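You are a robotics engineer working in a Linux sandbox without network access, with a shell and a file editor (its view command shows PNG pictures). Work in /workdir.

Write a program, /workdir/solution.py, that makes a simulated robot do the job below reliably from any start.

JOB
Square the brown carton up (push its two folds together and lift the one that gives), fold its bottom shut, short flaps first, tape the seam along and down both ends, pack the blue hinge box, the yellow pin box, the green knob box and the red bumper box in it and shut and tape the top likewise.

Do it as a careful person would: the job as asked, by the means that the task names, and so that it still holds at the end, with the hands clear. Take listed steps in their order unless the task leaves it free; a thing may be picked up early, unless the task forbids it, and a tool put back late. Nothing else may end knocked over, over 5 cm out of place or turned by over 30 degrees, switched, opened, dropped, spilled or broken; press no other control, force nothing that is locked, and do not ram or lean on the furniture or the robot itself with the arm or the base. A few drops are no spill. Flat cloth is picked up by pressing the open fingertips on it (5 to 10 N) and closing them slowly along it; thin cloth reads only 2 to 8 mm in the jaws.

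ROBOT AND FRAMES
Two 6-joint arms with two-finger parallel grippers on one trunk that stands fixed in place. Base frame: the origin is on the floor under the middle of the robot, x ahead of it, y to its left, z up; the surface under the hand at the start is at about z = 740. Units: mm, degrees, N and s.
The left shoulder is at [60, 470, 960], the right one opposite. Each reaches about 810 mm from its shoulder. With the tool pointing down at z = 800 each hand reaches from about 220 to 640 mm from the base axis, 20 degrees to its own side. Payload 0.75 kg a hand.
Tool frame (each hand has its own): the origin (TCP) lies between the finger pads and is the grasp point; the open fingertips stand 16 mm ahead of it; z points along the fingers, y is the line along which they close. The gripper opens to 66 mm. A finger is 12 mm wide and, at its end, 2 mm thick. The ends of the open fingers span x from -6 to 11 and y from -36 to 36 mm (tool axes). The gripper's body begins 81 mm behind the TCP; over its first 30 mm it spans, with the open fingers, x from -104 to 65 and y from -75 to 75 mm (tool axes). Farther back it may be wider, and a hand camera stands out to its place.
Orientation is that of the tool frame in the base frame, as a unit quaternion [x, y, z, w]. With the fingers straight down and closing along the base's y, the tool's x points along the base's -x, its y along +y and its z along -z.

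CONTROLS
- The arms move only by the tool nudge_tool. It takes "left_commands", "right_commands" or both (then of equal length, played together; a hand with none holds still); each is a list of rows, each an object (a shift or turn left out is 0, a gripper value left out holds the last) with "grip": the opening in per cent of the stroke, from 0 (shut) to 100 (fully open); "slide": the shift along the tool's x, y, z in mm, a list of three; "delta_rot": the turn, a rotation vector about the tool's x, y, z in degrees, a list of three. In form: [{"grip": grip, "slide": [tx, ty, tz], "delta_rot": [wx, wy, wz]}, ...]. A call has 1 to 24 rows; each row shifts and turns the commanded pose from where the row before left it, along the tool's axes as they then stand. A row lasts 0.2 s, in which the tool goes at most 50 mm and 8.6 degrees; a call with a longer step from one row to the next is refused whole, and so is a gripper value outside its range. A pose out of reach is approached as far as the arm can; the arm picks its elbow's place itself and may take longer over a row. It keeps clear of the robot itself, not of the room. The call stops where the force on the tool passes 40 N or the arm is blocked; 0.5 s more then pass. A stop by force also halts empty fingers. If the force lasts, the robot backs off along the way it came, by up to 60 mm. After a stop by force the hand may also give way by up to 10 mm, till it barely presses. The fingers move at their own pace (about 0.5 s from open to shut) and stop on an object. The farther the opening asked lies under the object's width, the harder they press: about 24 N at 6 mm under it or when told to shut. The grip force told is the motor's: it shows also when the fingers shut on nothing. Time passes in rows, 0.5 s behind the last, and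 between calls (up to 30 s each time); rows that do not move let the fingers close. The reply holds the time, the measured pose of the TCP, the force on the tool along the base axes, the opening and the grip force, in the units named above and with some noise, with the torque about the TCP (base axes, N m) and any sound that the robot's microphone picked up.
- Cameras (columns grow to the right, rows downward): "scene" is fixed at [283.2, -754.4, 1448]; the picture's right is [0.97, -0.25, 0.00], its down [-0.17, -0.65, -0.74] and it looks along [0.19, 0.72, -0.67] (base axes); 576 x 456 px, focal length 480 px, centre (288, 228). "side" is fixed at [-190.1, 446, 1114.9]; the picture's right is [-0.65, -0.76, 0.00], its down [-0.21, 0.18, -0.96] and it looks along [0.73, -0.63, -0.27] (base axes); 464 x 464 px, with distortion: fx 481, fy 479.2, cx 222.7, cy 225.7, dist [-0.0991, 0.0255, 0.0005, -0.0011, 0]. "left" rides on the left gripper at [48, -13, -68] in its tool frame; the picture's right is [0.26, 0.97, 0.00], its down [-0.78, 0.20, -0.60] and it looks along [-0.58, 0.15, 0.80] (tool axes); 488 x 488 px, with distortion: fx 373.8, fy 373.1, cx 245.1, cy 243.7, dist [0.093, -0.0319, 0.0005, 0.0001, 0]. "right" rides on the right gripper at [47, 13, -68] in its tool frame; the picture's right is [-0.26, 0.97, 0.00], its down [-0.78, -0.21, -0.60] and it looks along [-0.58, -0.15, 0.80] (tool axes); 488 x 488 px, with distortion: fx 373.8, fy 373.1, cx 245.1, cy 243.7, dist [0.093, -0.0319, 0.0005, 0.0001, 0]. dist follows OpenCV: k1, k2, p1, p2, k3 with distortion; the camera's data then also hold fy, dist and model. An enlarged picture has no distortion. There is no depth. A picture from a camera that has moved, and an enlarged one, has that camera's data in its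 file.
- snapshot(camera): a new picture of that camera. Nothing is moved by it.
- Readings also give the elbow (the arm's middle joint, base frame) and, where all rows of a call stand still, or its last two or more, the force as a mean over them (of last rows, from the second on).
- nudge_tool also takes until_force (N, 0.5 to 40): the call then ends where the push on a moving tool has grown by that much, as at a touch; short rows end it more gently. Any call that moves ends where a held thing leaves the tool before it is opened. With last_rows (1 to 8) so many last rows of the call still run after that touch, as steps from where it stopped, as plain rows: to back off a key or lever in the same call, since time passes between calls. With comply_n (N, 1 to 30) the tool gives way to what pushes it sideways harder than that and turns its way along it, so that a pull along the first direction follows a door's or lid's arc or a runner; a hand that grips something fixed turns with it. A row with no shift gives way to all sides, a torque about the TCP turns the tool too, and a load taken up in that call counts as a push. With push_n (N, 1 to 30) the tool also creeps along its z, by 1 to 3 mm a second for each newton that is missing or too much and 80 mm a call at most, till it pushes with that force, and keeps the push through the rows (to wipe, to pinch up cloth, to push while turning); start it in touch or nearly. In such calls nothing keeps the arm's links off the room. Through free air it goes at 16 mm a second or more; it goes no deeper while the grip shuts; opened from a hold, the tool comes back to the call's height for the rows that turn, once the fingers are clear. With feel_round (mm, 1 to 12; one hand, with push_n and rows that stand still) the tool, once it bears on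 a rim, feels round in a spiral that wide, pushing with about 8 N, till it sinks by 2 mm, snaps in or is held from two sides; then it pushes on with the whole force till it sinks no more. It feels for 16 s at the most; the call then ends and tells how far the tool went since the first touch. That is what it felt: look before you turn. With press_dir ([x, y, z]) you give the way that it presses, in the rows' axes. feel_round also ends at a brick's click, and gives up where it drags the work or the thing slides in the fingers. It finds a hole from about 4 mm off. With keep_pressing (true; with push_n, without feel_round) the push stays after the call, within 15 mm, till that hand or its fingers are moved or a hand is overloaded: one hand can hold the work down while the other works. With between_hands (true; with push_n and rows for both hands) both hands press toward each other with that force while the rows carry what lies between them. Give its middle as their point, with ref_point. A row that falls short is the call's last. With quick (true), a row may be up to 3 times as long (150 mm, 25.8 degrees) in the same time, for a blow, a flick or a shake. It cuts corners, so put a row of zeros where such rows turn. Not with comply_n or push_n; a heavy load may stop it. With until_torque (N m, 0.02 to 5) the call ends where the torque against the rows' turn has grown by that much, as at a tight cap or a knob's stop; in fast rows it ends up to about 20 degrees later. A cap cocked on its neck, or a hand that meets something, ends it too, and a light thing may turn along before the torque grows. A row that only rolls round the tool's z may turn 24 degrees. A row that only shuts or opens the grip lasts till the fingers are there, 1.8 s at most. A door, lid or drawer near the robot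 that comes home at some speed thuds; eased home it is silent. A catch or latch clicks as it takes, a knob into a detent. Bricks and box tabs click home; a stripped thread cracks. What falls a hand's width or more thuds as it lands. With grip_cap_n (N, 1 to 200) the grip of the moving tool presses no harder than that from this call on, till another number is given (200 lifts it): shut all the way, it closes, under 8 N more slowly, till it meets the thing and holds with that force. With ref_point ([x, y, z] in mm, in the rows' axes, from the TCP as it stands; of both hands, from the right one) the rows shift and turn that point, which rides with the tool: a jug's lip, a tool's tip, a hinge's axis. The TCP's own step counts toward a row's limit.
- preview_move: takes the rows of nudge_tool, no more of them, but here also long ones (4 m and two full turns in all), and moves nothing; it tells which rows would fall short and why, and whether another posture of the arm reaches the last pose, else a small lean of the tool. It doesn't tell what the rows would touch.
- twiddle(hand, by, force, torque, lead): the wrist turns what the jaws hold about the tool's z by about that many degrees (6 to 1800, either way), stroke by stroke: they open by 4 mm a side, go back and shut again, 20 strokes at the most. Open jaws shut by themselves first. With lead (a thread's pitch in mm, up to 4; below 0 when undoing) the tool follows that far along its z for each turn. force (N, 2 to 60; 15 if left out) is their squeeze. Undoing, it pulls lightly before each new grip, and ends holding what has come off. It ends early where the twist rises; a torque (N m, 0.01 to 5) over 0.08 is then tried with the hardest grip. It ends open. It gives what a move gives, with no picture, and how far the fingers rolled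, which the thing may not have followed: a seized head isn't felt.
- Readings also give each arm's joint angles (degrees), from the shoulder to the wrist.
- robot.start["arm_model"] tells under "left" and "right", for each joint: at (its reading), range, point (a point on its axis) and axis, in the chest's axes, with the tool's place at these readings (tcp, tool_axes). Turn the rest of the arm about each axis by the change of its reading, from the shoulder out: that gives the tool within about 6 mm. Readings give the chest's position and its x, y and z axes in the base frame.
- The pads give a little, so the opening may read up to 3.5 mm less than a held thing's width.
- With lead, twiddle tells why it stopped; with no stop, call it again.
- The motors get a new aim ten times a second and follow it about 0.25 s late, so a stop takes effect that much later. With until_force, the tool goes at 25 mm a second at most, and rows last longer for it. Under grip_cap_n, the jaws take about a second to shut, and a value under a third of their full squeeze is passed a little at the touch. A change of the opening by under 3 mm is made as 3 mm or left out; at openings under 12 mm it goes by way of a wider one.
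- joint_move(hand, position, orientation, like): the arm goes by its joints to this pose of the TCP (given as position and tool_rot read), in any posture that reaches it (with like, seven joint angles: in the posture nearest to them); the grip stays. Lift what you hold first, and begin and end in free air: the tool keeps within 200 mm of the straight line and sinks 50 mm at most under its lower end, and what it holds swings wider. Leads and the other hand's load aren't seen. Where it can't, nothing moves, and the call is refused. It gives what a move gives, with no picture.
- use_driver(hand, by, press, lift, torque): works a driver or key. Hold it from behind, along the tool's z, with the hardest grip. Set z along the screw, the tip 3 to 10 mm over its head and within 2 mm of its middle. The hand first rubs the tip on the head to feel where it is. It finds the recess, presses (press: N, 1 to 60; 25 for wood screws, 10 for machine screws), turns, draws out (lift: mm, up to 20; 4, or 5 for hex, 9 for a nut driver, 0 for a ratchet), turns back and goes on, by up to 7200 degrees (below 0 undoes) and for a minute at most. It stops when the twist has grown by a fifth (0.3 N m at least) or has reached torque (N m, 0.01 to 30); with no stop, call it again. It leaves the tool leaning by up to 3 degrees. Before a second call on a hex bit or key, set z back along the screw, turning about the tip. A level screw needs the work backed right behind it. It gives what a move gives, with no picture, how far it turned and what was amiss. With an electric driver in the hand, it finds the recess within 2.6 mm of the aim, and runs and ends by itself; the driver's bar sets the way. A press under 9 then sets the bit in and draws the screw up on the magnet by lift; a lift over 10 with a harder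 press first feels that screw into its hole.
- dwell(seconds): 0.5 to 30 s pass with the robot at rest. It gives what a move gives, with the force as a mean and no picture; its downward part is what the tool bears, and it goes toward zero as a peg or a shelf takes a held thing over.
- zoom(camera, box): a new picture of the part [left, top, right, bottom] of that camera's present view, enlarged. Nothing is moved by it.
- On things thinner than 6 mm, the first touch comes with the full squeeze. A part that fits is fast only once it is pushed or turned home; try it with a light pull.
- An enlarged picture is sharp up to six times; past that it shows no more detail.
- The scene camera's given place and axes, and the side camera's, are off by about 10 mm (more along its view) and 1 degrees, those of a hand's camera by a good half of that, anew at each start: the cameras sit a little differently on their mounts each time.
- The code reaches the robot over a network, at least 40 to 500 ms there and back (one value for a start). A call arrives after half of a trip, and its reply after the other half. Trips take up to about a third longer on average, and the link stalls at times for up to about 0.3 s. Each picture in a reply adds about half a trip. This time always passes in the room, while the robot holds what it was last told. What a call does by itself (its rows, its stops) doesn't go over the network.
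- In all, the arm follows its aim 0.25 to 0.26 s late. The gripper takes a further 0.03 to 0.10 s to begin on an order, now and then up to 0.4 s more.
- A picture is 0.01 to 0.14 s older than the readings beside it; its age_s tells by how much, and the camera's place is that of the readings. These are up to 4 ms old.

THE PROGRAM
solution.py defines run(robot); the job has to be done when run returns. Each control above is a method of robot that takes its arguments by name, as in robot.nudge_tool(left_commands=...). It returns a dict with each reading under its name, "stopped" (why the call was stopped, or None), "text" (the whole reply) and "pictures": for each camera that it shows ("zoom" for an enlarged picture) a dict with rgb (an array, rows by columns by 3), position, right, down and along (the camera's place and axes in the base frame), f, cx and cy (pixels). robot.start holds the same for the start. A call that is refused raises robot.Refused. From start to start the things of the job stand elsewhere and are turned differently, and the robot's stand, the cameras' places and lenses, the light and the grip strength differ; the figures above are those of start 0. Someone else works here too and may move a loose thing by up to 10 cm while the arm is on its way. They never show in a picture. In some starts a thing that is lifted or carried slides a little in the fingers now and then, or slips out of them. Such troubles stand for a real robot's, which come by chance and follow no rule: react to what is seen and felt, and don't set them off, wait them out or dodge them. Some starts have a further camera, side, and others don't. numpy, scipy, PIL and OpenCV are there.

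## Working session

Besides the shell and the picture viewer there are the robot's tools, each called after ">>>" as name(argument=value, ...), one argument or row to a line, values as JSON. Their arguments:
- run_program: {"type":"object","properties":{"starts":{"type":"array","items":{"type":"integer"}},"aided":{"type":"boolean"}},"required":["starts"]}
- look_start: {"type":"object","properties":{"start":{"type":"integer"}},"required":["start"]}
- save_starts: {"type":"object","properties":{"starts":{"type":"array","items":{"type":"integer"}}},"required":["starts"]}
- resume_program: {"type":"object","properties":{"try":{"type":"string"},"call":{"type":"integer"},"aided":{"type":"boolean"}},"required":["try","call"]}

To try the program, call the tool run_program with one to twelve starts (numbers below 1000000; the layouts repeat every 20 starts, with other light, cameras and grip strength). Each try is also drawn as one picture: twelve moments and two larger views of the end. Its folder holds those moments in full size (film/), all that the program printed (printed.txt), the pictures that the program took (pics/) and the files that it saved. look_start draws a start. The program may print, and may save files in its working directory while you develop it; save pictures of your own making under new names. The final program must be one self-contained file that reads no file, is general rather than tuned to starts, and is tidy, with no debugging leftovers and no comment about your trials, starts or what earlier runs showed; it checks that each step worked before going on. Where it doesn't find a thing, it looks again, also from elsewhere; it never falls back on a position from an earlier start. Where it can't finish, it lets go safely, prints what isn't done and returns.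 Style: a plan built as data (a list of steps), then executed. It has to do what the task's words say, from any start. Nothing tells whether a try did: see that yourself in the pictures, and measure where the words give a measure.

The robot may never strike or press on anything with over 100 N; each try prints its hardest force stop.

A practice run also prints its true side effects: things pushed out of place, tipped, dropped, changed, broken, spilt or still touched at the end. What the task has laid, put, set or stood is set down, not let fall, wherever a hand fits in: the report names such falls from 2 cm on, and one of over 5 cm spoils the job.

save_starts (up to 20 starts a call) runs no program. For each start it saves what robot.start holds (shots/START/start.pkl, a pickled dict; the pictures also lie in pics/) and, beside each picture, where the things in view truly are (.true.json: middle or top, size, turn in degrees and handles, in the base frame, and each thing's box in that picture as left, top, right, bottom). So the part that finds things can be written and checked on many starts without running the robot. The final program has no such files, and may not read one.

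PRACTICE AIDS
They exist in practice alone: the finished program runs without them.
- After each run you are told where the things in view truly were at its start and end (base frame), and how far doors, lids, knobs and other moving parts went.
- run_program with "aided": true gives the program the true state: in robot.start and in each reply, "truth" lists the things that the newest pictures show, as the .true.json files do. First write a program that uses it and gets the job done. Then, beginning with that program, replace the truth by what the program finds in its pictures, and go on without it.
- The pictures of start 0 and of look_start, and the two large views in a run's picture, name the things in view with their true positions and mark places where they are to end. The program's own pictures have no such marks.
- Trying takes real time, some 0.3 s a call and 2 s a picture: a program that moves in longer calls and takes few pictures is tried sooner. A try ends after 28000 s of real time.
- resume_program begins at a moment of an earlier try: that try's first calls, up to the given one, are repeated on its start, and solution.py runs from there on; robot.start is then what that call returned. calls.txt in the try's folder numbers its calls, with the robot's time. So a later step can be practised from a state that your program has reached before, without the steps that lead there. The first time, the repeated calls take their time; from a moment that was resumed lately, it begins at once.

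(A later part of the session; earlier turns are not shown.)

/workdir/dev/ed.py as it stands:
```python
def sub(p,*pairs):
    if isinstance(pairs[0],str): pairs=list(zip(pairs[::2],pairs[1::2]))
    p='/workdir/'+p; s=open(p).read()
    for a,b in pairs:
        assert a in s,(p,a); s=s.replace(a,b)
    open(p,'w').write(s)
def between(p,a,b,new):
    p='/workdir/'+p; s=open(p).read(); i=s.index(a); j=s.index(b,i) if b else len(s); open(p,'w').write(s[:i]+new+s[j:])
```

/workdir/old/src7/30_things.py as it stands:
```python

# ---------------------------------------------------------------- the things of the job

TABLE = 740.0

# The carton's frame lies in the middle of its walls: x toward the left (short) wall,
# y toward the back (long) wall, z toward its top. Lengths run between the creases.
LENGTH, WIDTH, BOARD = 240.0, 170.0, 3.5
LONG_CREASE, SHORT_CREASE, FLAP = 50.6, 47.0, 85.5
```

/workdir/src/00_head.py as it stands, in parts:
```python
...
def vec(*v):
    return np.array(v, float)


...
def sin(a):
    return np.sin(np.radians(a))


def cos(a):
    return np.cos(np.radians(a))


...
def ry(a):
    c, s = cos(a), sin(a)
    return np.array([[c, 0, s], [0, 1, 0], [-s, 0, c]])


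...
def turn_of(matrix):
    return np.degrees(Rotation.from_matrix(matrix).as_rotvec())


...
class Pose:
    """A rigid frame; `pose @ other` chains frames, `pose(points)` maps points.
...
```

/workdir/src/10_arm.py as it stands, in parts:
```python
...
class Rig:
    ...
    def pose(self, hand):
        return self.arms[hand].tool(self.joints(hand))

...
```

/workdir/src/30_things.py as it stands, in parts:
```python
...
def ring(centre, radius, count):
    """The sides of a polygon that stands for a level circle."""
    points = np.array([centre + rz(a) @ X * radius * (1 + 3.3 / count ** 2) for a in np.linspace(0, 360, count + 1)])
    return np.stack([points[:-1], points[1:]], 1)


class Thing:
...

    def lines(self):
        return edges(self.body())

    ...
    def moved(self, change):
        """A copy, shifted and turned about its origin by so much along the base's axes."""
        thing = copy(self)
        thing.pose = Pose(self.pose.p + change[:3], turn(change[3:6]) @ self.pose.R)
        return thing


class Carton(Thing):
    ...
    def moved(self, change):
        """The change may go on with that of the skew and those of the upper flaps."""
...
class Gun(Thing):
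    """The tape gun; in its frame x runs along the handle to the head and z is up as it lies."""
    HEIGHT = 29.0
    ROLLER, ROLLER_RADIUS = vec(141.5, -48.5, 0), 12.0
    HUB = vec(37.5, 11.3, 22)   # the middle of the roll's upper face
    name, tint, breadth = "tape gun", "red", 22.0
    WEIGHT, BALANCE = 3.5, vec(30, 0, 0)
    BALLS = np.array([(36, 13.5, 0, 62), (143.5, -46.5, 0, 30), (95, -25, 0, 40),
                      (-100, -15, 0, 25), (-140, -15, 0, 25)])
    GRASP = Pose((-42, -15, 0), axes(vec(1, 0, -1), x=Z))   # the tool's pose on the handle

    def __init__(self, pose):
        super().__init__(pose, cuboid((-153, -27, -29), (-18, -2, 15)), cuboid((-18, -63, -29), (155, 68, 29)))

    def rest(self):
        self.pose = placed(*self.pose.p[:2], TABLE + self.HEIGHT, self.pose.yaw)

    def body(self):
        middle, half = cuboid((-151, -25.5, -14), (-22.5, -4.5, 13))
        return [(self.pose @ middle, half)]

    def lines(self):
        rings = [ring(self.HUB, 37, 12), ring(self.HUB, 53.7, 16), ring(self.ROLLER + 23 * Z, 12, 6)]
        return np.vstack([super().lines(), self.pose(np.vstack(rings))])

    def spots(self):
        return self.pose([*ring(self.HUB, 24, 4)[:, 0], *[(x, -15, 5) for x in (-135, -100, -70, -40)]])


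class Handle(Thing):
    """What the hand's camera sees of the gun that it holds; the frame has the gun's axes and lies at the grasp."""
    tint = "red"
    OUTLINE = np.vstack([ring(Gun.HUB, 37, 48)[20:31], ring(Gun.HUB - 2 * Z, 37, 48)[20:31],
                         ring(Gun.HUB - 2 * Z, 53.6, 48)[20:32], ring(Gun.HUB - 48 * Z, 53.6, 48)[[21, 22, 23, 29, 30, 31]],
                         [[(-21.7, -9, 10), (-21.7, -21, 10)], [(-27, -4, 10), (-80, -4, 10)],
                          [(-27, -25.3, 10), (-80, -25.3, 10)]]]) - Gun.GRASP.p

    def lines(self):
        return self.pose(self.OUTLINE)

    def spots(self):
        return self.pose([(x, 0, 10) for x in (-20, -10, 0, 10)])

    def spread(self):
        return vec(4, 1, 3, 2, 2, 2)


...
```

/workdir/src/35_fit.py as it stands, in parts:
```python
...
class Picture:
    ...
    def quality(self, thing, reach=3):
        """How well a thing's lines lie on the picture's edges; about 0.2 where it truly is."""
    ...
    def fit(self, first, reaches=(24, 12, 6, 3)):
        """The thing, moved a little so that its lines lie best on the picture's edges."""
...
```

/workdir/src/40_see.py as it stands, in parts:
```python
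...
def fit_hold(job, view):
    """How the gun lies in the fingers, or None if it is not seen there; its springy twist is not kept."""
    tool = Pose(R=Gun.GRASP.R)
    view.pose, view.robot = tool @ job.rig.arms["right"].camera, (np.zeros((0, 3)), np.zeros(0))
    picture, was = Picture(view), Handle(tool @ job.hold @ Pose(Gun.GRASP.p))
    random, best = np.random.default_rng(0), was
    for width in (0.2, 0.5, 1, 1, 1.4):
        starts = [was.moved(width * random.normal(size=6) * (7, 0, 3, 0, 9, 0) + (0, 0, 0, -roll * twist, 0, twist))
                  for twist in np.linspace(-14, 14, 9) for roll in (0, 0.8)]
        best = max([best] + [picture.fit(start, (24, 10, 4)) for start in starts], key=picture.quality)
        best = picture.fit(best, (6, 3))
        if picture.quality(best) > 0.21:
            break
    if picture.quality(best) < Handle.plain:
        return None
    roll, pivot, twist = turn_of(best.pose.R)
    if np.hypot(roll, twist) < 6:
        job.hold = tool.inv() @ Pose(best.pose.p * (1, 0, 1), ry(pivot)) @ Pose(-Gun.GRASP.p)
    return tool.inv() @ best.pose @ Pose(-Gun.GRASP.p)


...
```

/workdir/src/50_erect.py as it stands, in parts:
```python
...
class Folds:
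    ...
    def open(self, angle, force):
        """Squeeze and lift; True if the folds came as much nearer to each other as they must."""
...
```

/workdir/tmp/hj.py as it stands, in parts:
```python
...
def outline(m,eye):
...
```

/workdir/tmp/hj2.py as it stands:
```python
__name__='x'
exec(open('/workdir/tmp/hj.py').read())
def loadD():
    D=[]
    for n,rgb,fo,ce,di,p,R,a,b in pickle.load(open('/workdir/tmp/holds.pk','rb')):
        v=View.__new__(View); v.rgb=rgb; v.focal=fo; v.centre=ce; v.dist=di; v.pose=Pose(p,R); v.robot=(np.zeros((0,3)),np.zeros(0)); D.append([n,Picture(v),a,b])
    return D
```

```bash
cd /workdir; cat > tmp/hj4.py <<'E'
exec(open('/workdir/tmp/hj2.py').read())
from multiprocessing import Pool
D=loadD()
def lines_of(m,rep,umin=-100):
    front,mid,hv,top,r,cu,cv_,R1,zt,zb,Rh=m
    p,t,k=outline(m,D[40][1].view.pose.p+Gun.GRASP.p); c=vec(cu,cv_,0)
    def arc(R,z,a,b): 
        P=np.array([c+vec(R*cos(x),R*sin(x),z) for x in np.arange(a,b+.1,7.5)]); return np.stack([P[:-1],P[1:]],1)
    e=p[k==1]; s0=p[k==0]; s2=p[k==2]
    end=[[s0[-1],e[1]],[e[1],(e[3]+e[4])/2],[(e[3]+e[4])/2,e[6]],[e[6],s2[0]]]
    end=[[e[2],e[5]],[e[0],e[1]+(e[1]-e[0])*.5],[e[6]+(e[6]-e[7])*.5,e[7]]]
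    return np.vstack([arc(Rh,22,150,232.5),arc(Rh,20,150,232.5),arc(R1,zt,150,240),arc(R1,zb,157.5,180),arc(R1,zb,217.5,240),[[s0[1],s0[-1]],[s2[0],s2[-2]]]]+[end]*rep)-Gun.GRASP.p
def fit1(i):
    name,picture,a,b=D[i]
    was=Handle(Pose(a[:3]*(1,0,1)+(2,0,-1),ry(b[4]+2))); random,best=np.random.default_rng(0),was
    for width in (0.2,0.5,1):
        starts=[was.moved(width*random.normal(size=6)*(7,0,3,0,9,0)+(0,0,0,-roll*twist,0,twist)) for twist in np.linspace(-14,14,9) for roll in (0,0.8)]
        best=max([best]+[picture.fit(start,(24,10,4)) for start in starts],key=picture.quality)
        best=picture.fit(best,(6,3))
        if picture.quality(best)>0.21: break
    return turn_of(best.pose.R)[1]-b[4],picture.quality(best),turn_of(best.pose.R)[2]-b[5]
def test(m,rep):
    Handle.OUTLINE=lines_of(m,rep)
    with Pool(2) as p: R=np.array(p.map(fit1,range(0,len(D),2)))
    print(rep,'pivot mean %.2f sd %.2f'%(R[:,0].mean(),R[:,0].std()),'worst',np.sort(R[:,0])[[0,1,2,-3,-2,-1]],'q',np.percentile(R[:,1],[0,10,50]).round(3).tolist(),'twist %.1f %.1f'%(R[:,2].mean(),R[:,2].std()),flush=True)
if 'go' in sys.argv:
  test(vec(-20.5,-14.8,10.8,13.3,6.6,37.5,12,53.4,20.1,-27.3,37.5),3)
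  test(vec(-21.7,-14.8,11.1,14.4,7,37.5,12.4,54,20.1,-26.7,37.2),3)
  test(vec(-19.7,-14.8,10.65,12.8,6.4,37.5,11.6,52.8,20,-27.3,37.7),3)
  print(np.round(Handle.OUTLINE[-5:]+Gun.GRASP.p,1).tolist())
E
sed -i "s/^__name__='x'/_n=__name__; __name__='x'/; s/^def loadD/__name__=_n\ndef loadD/" tmp/hj2.py; time python3 tmp/hj4.py go
```

```text
3 pivot mean -0.03 sd 0.69 worst [-2.  -1.5 -0.8  1.1  1.4  1.8] q [0.208, 0.223, 0.242] twist -0.2 0.5
3 pivot mean 0.40 sd 1.11 worst [-4.1 -1.8 -1.4  2.2  2.3  2.7] q [0.201, 0.211, 0.235] twist -0.1 0.6
3 pivot mean -0.54 sd 0.83 worst [-2.7 -2.  -1.5  0.9  1.3  1.6] q [0.205, 0.218, 0.238] twist -0.3 0.5
[[[-23.2, -24.6, 7.8], [-20.1, -20.9, 9.5]], [[-20.4, -8.9, 9.9], [-23.3, -5.5, 9.2]], [[-20.5, -19.1, 9.5], [-20.5, -10.6, 9.5]], [[-23.2, -24.6, 7.8], [-20.1, -20.9, 9.5]], [[-20.4, -8.9, 9.9], [-23.3, -5.5, 9.2]]]
real	0m48.977s
user	1m26.283s
sys	0m0.720s
```

```bash
cd /workdir; cat > tmp/hj5.py <<'E'
exec(open('/workdir/tmp/hj4.py').read())
print(np.round(lines_of(vec(-20.5,-14.8,10.8,13.3,6.6,37.5,12,53.4,20.1,-27.3,37.5),1)[-5:]+Gun.GRASP.p,1).tolist())
E
python3 tmp/hj5.py
```

```text
[[[-99.6, -25.6, 6.5], [-27.3, -25.6, 6.6]], [[-27.3, -4.3, 8.5], [-99.6, -4.3, 8.5]], [[-21.3, -19.0, 9.9], [-21.3, -10.7, 9.9]], [[-24.1, -24.7, 8.1], [-20.9, -20.9, 9.9]], [[-21.2, -8.9, 10.3], [-24.3, -5.4, 9.6]]]
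```

```bash
cd /workdir; python3 - <<'E'
import sys; sys.path.insert(0,'dev')
from ed import *
between('src/30_things.py','    OUTLINE = np.vstack','    def lines(self):\n        return self.pose(self.OUTLINE)','''    SIDES = [[(-99.6, -25.6, 6.5), (-27.3, -25.6, 6.5)], [(-27.3, -4.3, 8.5), (-99.6, -4.3, 8.5)]]
    END = [[(-24.1, -24.7, 8.1), (-20.9, -20.9, 9.9)], [(-21.3, -19, 9.9), (-21.3, -10.7, 9.9)],
           [(-21.2, -8.9, 10.3), (-24.3, -5.4, 9.6)]]   # short but telling, so it counts three times
    OUTLINE = np.vstack([ring(Gun.HUB, 37.5, 48)[20:31], ring(Gun.HUB - 2 * Z, 37.5, 48)[20:31],
                         ring(Gun.HUB - 1.9 * Z, 53.35, 48)[20:32],
                         ring(Gun.HUB - 49.3 * Z, 53.35, 48)[[21, 22, 23, 29, 30, 31]],
                         SIDES, END, END, END]) - Gun.GRASP.p

''')
sub('src/30_things.py','HUB = vec(37.5, 11.3, 22)','HUB = vec(37.5, 12, 22)')
sub('src/40_see.py','if picture.quality(best) > 0.21:','if picture.quality(best) > 0.225:')
E
grep "^--" runs/088_start0/notes.txt | awk '{printf "%s:%s:%s ", substr($2,1,2),$4,$5}'; echo; grep -v "hold\[\|heard\|goal\|^--\|tape True" runs/088_start0/notes.txt | sed -n '/^== 1 /,/^== 19/p' | cut -c1-210
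```

```text
01:53:109s 02:70:35s 03:98:84s 04:120:57s 05:135:41s 06:147:24s 07:156:21s 08:176:56s 09:197:71s 10:216:72s 11:224:33s 12:245:72s 13:259:61s 14:275:47s 15:284:16s 16:309:66s 17:324:34s 18:325:1s 19:347:31s 20:368:35s 21:388:28s 22:413:37s 23:433:27s 24:458:39s 25:476:29s 26:499:39s 27:504:7s 28:522:54s 29:533:22s 30:552:59s 31:573:79s 32:594:80s 33:606:45s 34:627:85s 35:640:66s 36:656:47s 37:665:15s 
== 1 slide the flat carton within reach
#56 saw carton q0.20 at[403,-228,746] 75 moved[-2,-1] 0 err[-6,-2,0] -0.0 k88/88 u[0,0,0,0]/[0,0,0,0]
#63 slid Le[3,2,4] f[-3,-1,-6] w0 Re[1,1,1] f[-2,-4,-2] w0 | d[-13,-1,10] r[0,-15,0] k88 u[0,0,0,0]
#69 saw carton q0.18 at[384,-239,746] 90 moved[3,6] -0 err[-5,-1,0] 0.1 k88/88 u[0,0,0,0]/[0,0,0,0]
== 2 square the carton up
#73 saw carton q0.18 at[384,-239,746] 90 moved[0,0] 0 err[-5,-1,-1] 0.1 k88/88 u[0,0,0,0]/[0,0,0,0]
#78 touch firm Le[-6,-1,1] f[2,-1,-8] w0 Re[-1,-2,3] f[2,2,-11] w65 | d[1,-1,-5] r[0,0,0] k88 u[0,0,0,0]
#79 touch light Le[-6,-1,1] f[2,-2,-4] w0 Re[-1,-2,2] f[1,2,-9] w65 | d[1,-1,-5] r[0,0,0] k88 u[0,0,0,0]
#86 opening: nearer 18.4 of 18.6 raised [-0.3  0.8] Le[-3,4,-3] f[-1,-6,1] w0 Re[2,4,2] f[1,7,-3] w66 | d[-7,-49,-7] r[0,0,0] k53 u[0,0,0,0]
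#92 overbent Le[1,1,-1] f[1,-2,-2] w0 Re[2,-1,-1] f[3,4,-9] w66 | d[39,-57,-9] r[0,1,0] k-45 u[0,0,0,0]
#97 saw carton q0.15 at[388,-260,828] 89 moved[4,-6] -1 err[-5,3,0] 0.2 k2/2 u[0,0,0,0]/[0,0,0,0]
== 3 stand it bottom up
#106 tips clamped Le[0,-1,3] f[-2,-3,-1] w66 Re[0,-1,2] f[0,7,0] w66 | d[-3,0,-6] r[0,0,0] k0 u[0,0,0,0] l[[126,-59,6],[125,9,6]] r[[-121,-58,5],[-122,11,5]] low0
#108 tips 2 Le[-2,-2,-4] f[-2,-2,2] w66 Re[1,-2,1] f[0,7,-2] w66 | d[14,-80,-3] r[18,0,2] k2 u[0,0,0,0] l[[124,-57,6],[127,10,6]] r[[-123,-56,5],[-120,12,5]] low39
#109 tips 3 Le[-3,-1,-3] f[2,-8,1] w66 Re[1,-1,0] f[-1,6,-1] w66 | d[41,-80,-1] r[45,-1,2] k2 u[0,0,0,0] l[[124,-55,5],[126,13,5]] r[[-123,-54,4],[-120,14,5]] low7
#111 tips 5 Le[-3,-2,-3] f[-1,-3,3] w66 Re[2,-2,0] f[0,7,-1] w66 | d[85,-72,1] r[83,-1,3] k1 u[0,0,0,0] l[[125,-53,3],[127,14,12]] r[[-122,-54,1],[-121,14,10]] low12
#119 saw carton q0.17 at[386,-169,876] 90 moved[1,1] 0 err[-5,5,0] -0.1 k0/1 u[0,0,0,0]/[0,0,0,0]
== 4 fold the bottom's short flaps
#128 overbent Le[-1,0,2] f[-1,4,-3] w0 Re[-1,-1,-3] f[-1,-3,1] w0 | d[-3,-1,0] r[0,0,0] k1 u[129,0,132,0]
#134 saw carton q0.23 at[386,-169,876] 91 moved[0,1] 1 err[-1,4,0] 0.7 k1/1 u[76,0,75,0]/[76,0,77,0]
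== 5 turn the carton for taping
#139 pinched Re[1,0,-3] f[0,0,2] w3 | d[-3,-5,1] r[0,0,0] k1 u[76,0,77,0]
#146 saw carton q0.22 at[387,-189,876] 130 moved[2,-4] -0 err[-2,4,0] 0.1 k2/2 u[77,0,79,0]/[76,0,77,0]
== 6 hold the bottom's short flaps flat
#155 wedged Re[3,2,7] f[1,0,-12] w55 | d[-7,-3,0] r[0,0,0] k2 u[84,-1,86,-1]
== 7 fold the bottom's far flap
#170 wedge out Le[-5,-3,4] f[-1,3,-15] w66 Re[1,-1,-1] f[0,0,1] w40 | d[-7,6,0] r[0,0,0] k2 u[90,-1,90,90]
#175 saw carton q0.19 at[383,-194,876] 130 moved[-3,-5] 0 err[-3,4,0] -0.0 k2/2 u[90,0,90,90]/[90,-1,90,90]
== 8 fold the bottom's near flap
#188 left off Le[0,0,-5] f[1,-2,1] w66 Re[0,1,0] f[1,0,-17] w66 | d[-7,0,0] r[0,0,0] k2 u[90,90,90,90]
#196 saw carton q0.27 at[380,-196,876] 130 moved[4,2] 0 err[-4,4,0] -0.1 k2/2 u[90,90,90,90]/[90,90,90,90]
== 9 take the tape gun
#200 saw tape q0.28 at[466,-568,769] 18 moved[-1,0] 0
#206 at the thing Le[2,0,5] f[-2,4,-15] w66 Re[-1,-1,1] f[2,0,-2] w50 | d[-6,-1,0] r[0,0,0] k2 u[90,90,90,90] | roller[-436,58,-159] lean90
== 10 tape the bottom's first end
#221 wall top Le[5,1,5] f[-1,3,-22] w66 Re[1,-2,-3] f[0,6,2] w25 | d[-5,-2,0] r[0,0,0] k2 u[90,90,90,90] | roller[-139,5,-5] lean-12
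== 11 tape the bottom's seam
#234 left off Le[4,1,-5] f[-1,0,4] w66 Re[-1,-2,1] f[4,5,-7] w22 | d[-5,-2,0] r[0,0,0] k2 u[90,90,90,90] | roller[-49,1,13] lean10
#243 rolled Le[1,0,6] f[0,0,-15] w0 Re[3,-1,0] f[0,2,-5] w22 | d[-5,-3,0] r[0,0,0] k2 u[90,90,90,90] | roller[105,-1,12] lean11
== 12 tape the bottom's last end
#253 cut Le[-1,0,5] f[1,-3,-24] w0 Re[-1,2,2] f[3,-3,3] w25 | d[-5,-3,0] r[0,0,0] k2 u[90,90,90,90] | roller[141,12,-44] lean30
== 13 put the tape gun back
#267 down Re[1,2,4] f[-1,0,-4] w22 | d[-5,-3,1] r[0,0,0] k2 u[90,90,90,90] | roller[-434,57,-158] lean90
#274 saw tape q0.30 at[468,-564,769] 19 moved[2,4] 0 err[-4,1,0] -0.4
#274 gun back 5 mm 0 deg Re[1,1,0] f[-2,-1,3] w66 | d[-5,-3,0] r[0,0,0] k2 u[90,90,90,90]
== 14 check the bottom's tape
#278 saw carton q0.20 at[381,-193,876] 130 moved[1,3] 0 err[-5,5,0] 0.1 k3/2 u[90,90,90,90]/[90,90,90,90]
#282 saw carton q0.23 at[383,-195,876] 130 moved[2,-3] -0 err[-3,3,0] -0.0 k2/2 u[90,90,90,90]/[90,90,90,90]
== 15 lay the carton on its side
#292 tips clamped Le[-2,-1,1] f[8,-7,1] w34 Re[0,2,1] f[-10,10,-1] w34 | d[-5,-1,1] r[0,0,1] k2 u[90,90,90,90] l[[131,30,23],[131,58,-1]] r[[-118,60,1],[-118,29,19]] low0
#294 tips 2 Le[-4,-2,-5] f[7,-14,1] w34 Re[1,1,0] f[-8,12,-1] w34 | d[-29,-7,44] r[35,-2,-13] k2 u[90,90,90,90] l[[129,32,21],[130,60,-2]] r[[-117,61,-1],[-118,30,17]] low15
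#295 tips 3 Le[-5,-1,0] f[2,-9,0] w34 Re[0,1,-2] f[-5,13,1] w34 | d[-44,-14,51] r[59,-12,-20] k2 u[90,90,90,90] l[[128,31,19],[129,59,-4]] r[[-117,61,-2],[-118,30,15]] low42
#297 tips 5 Le[-9,-4,2] f[0,-5,0] w34 Re[1,-1,3] f[-6,14,-1] w34 | d[-70,-19,-22] r[88,-17,-18] k2 u[90,90,90,90] l[[129,30,17],[130,58,-5]] r[[-118,59,-3],[-119,28,15]] low23
#305 saw carton q0.00 at[440,-230,828] 105 moved[0,0] 0 err[-6,5,0] -0.5 k2/-2 u[0,0,0,0]/[0,0,0,2]
#308 saw carton q0.18 at[438,-225,828] 106 moved[-2,5] 1 err[-9,10,0] 0.0 k5/-2 u[0,0,0,0]/[0,0,0,2]
== 16 stand it on its bottom
#315 pinched Re[0,0,-1] f[0,0,-1] w4 | d[-11,-4,-3] r[5,0,0] k-2 u[0,0,0,-3]
#323 saw carton q0.17 at[402,-212,792] 130 moved[8,-9] -0 err[-3,2,0] 0.1 k-2/-2 u[0,0,0,0]/[0,0,0,0]
== 17 bring the carton into place
== 18 fetch the blue hinge box
#329 saw blue q0.19 at[391,181,746] 90 moved[-1,-1] -1 err[-4,1,-3] -0.1
#338 glance blue True q0.33 moved[-1,-1,1] 0 err[-4,0,-2] -0.0
#339 at the thing Le[0,1,3] f[0,1,-1] w66 Re[-1,-2,2] f[0,0,0] w66 | d[-4,-1,0] r[0,0,0] k-2 u[0,0,0,0]
#342 set down Le[-2,0,3] f[2,-1,0] w49 Re[-1,-2,3] f[0,0,-1] w66 | d[-4,-1,0] r[0,0,0] k-2 u[0,0,0,0] b[222,-62,-31]t0
== 19 pack the blue hinge box
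```

```bash
cd /workdir; grep -h "glance.* False" runs/08*/notes.txt; grep -B4 -h "glance yellow False" runs/086_start5/notes.txt | cut -c1-150; grep -h "STOPPED" runs/08*/notes.txt | cut -c1-200 | head; tail -3 runs/088_start3/calls.txt | cut -c1-200; for s in 0 2; do grep "set down\| out " runs/088_start$s/notes.txt | sed -E 's/ [LR]e.*\| d[^ ]* r[^ ]* k[^ ]* u[^ ]*//' | tail -2; done
```

```text
#400 glance yellow False q0.00 moved[0,0,0] 0 err[-36,-58,-1] -0.9
#385 glance blue False q0.00 moved[0,0,0] 0 err[4,0,0] -1.1
#489 glance green False q-0.00 moved[0,0,0] 0 err[-5,-86,0] -5.1
#387 out Re[2,-3,2] f[-1,1,-1] w58 | d[1,-4,0] r[0,0,0] k-2 u[0,0,0,0] b[27,-28,-25]t4
-- 20.ck call 388 41s [398,-198,792] yaw130 k-2 u[0,0,0,0]
== 20 fetch the yellow pin box
#391 saw yellow True q0.17 at[397,76,748] -98 moved[0,-2] -1 err[0,-2,-1] -0.9
#400 glance yellow False q0.00 moved[0,0,0] 0 err[-36,-58,-1] -0.9
   #315 STOPPED: stopped in row 7 (right hand): the force on the tool passed its limit at 40 N (the readings are from after the stop); the commanded pose is now the measured one
265 483.5 s snapshot
266 488.2 s nudge_tool
267 488.2 s snapshot
#498 out b[29,-29,-25]t4 y[-62,41,-30]t0 g[24,34,-26]t4 r[-66,-31,-32]t0
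#546 wedge out
#500 out b[23,-36,-26]t3 y[-63,36,-30]t0 g[21,33,-26]t4 r[-65,-32,-32]t0
#549 wedge out
```

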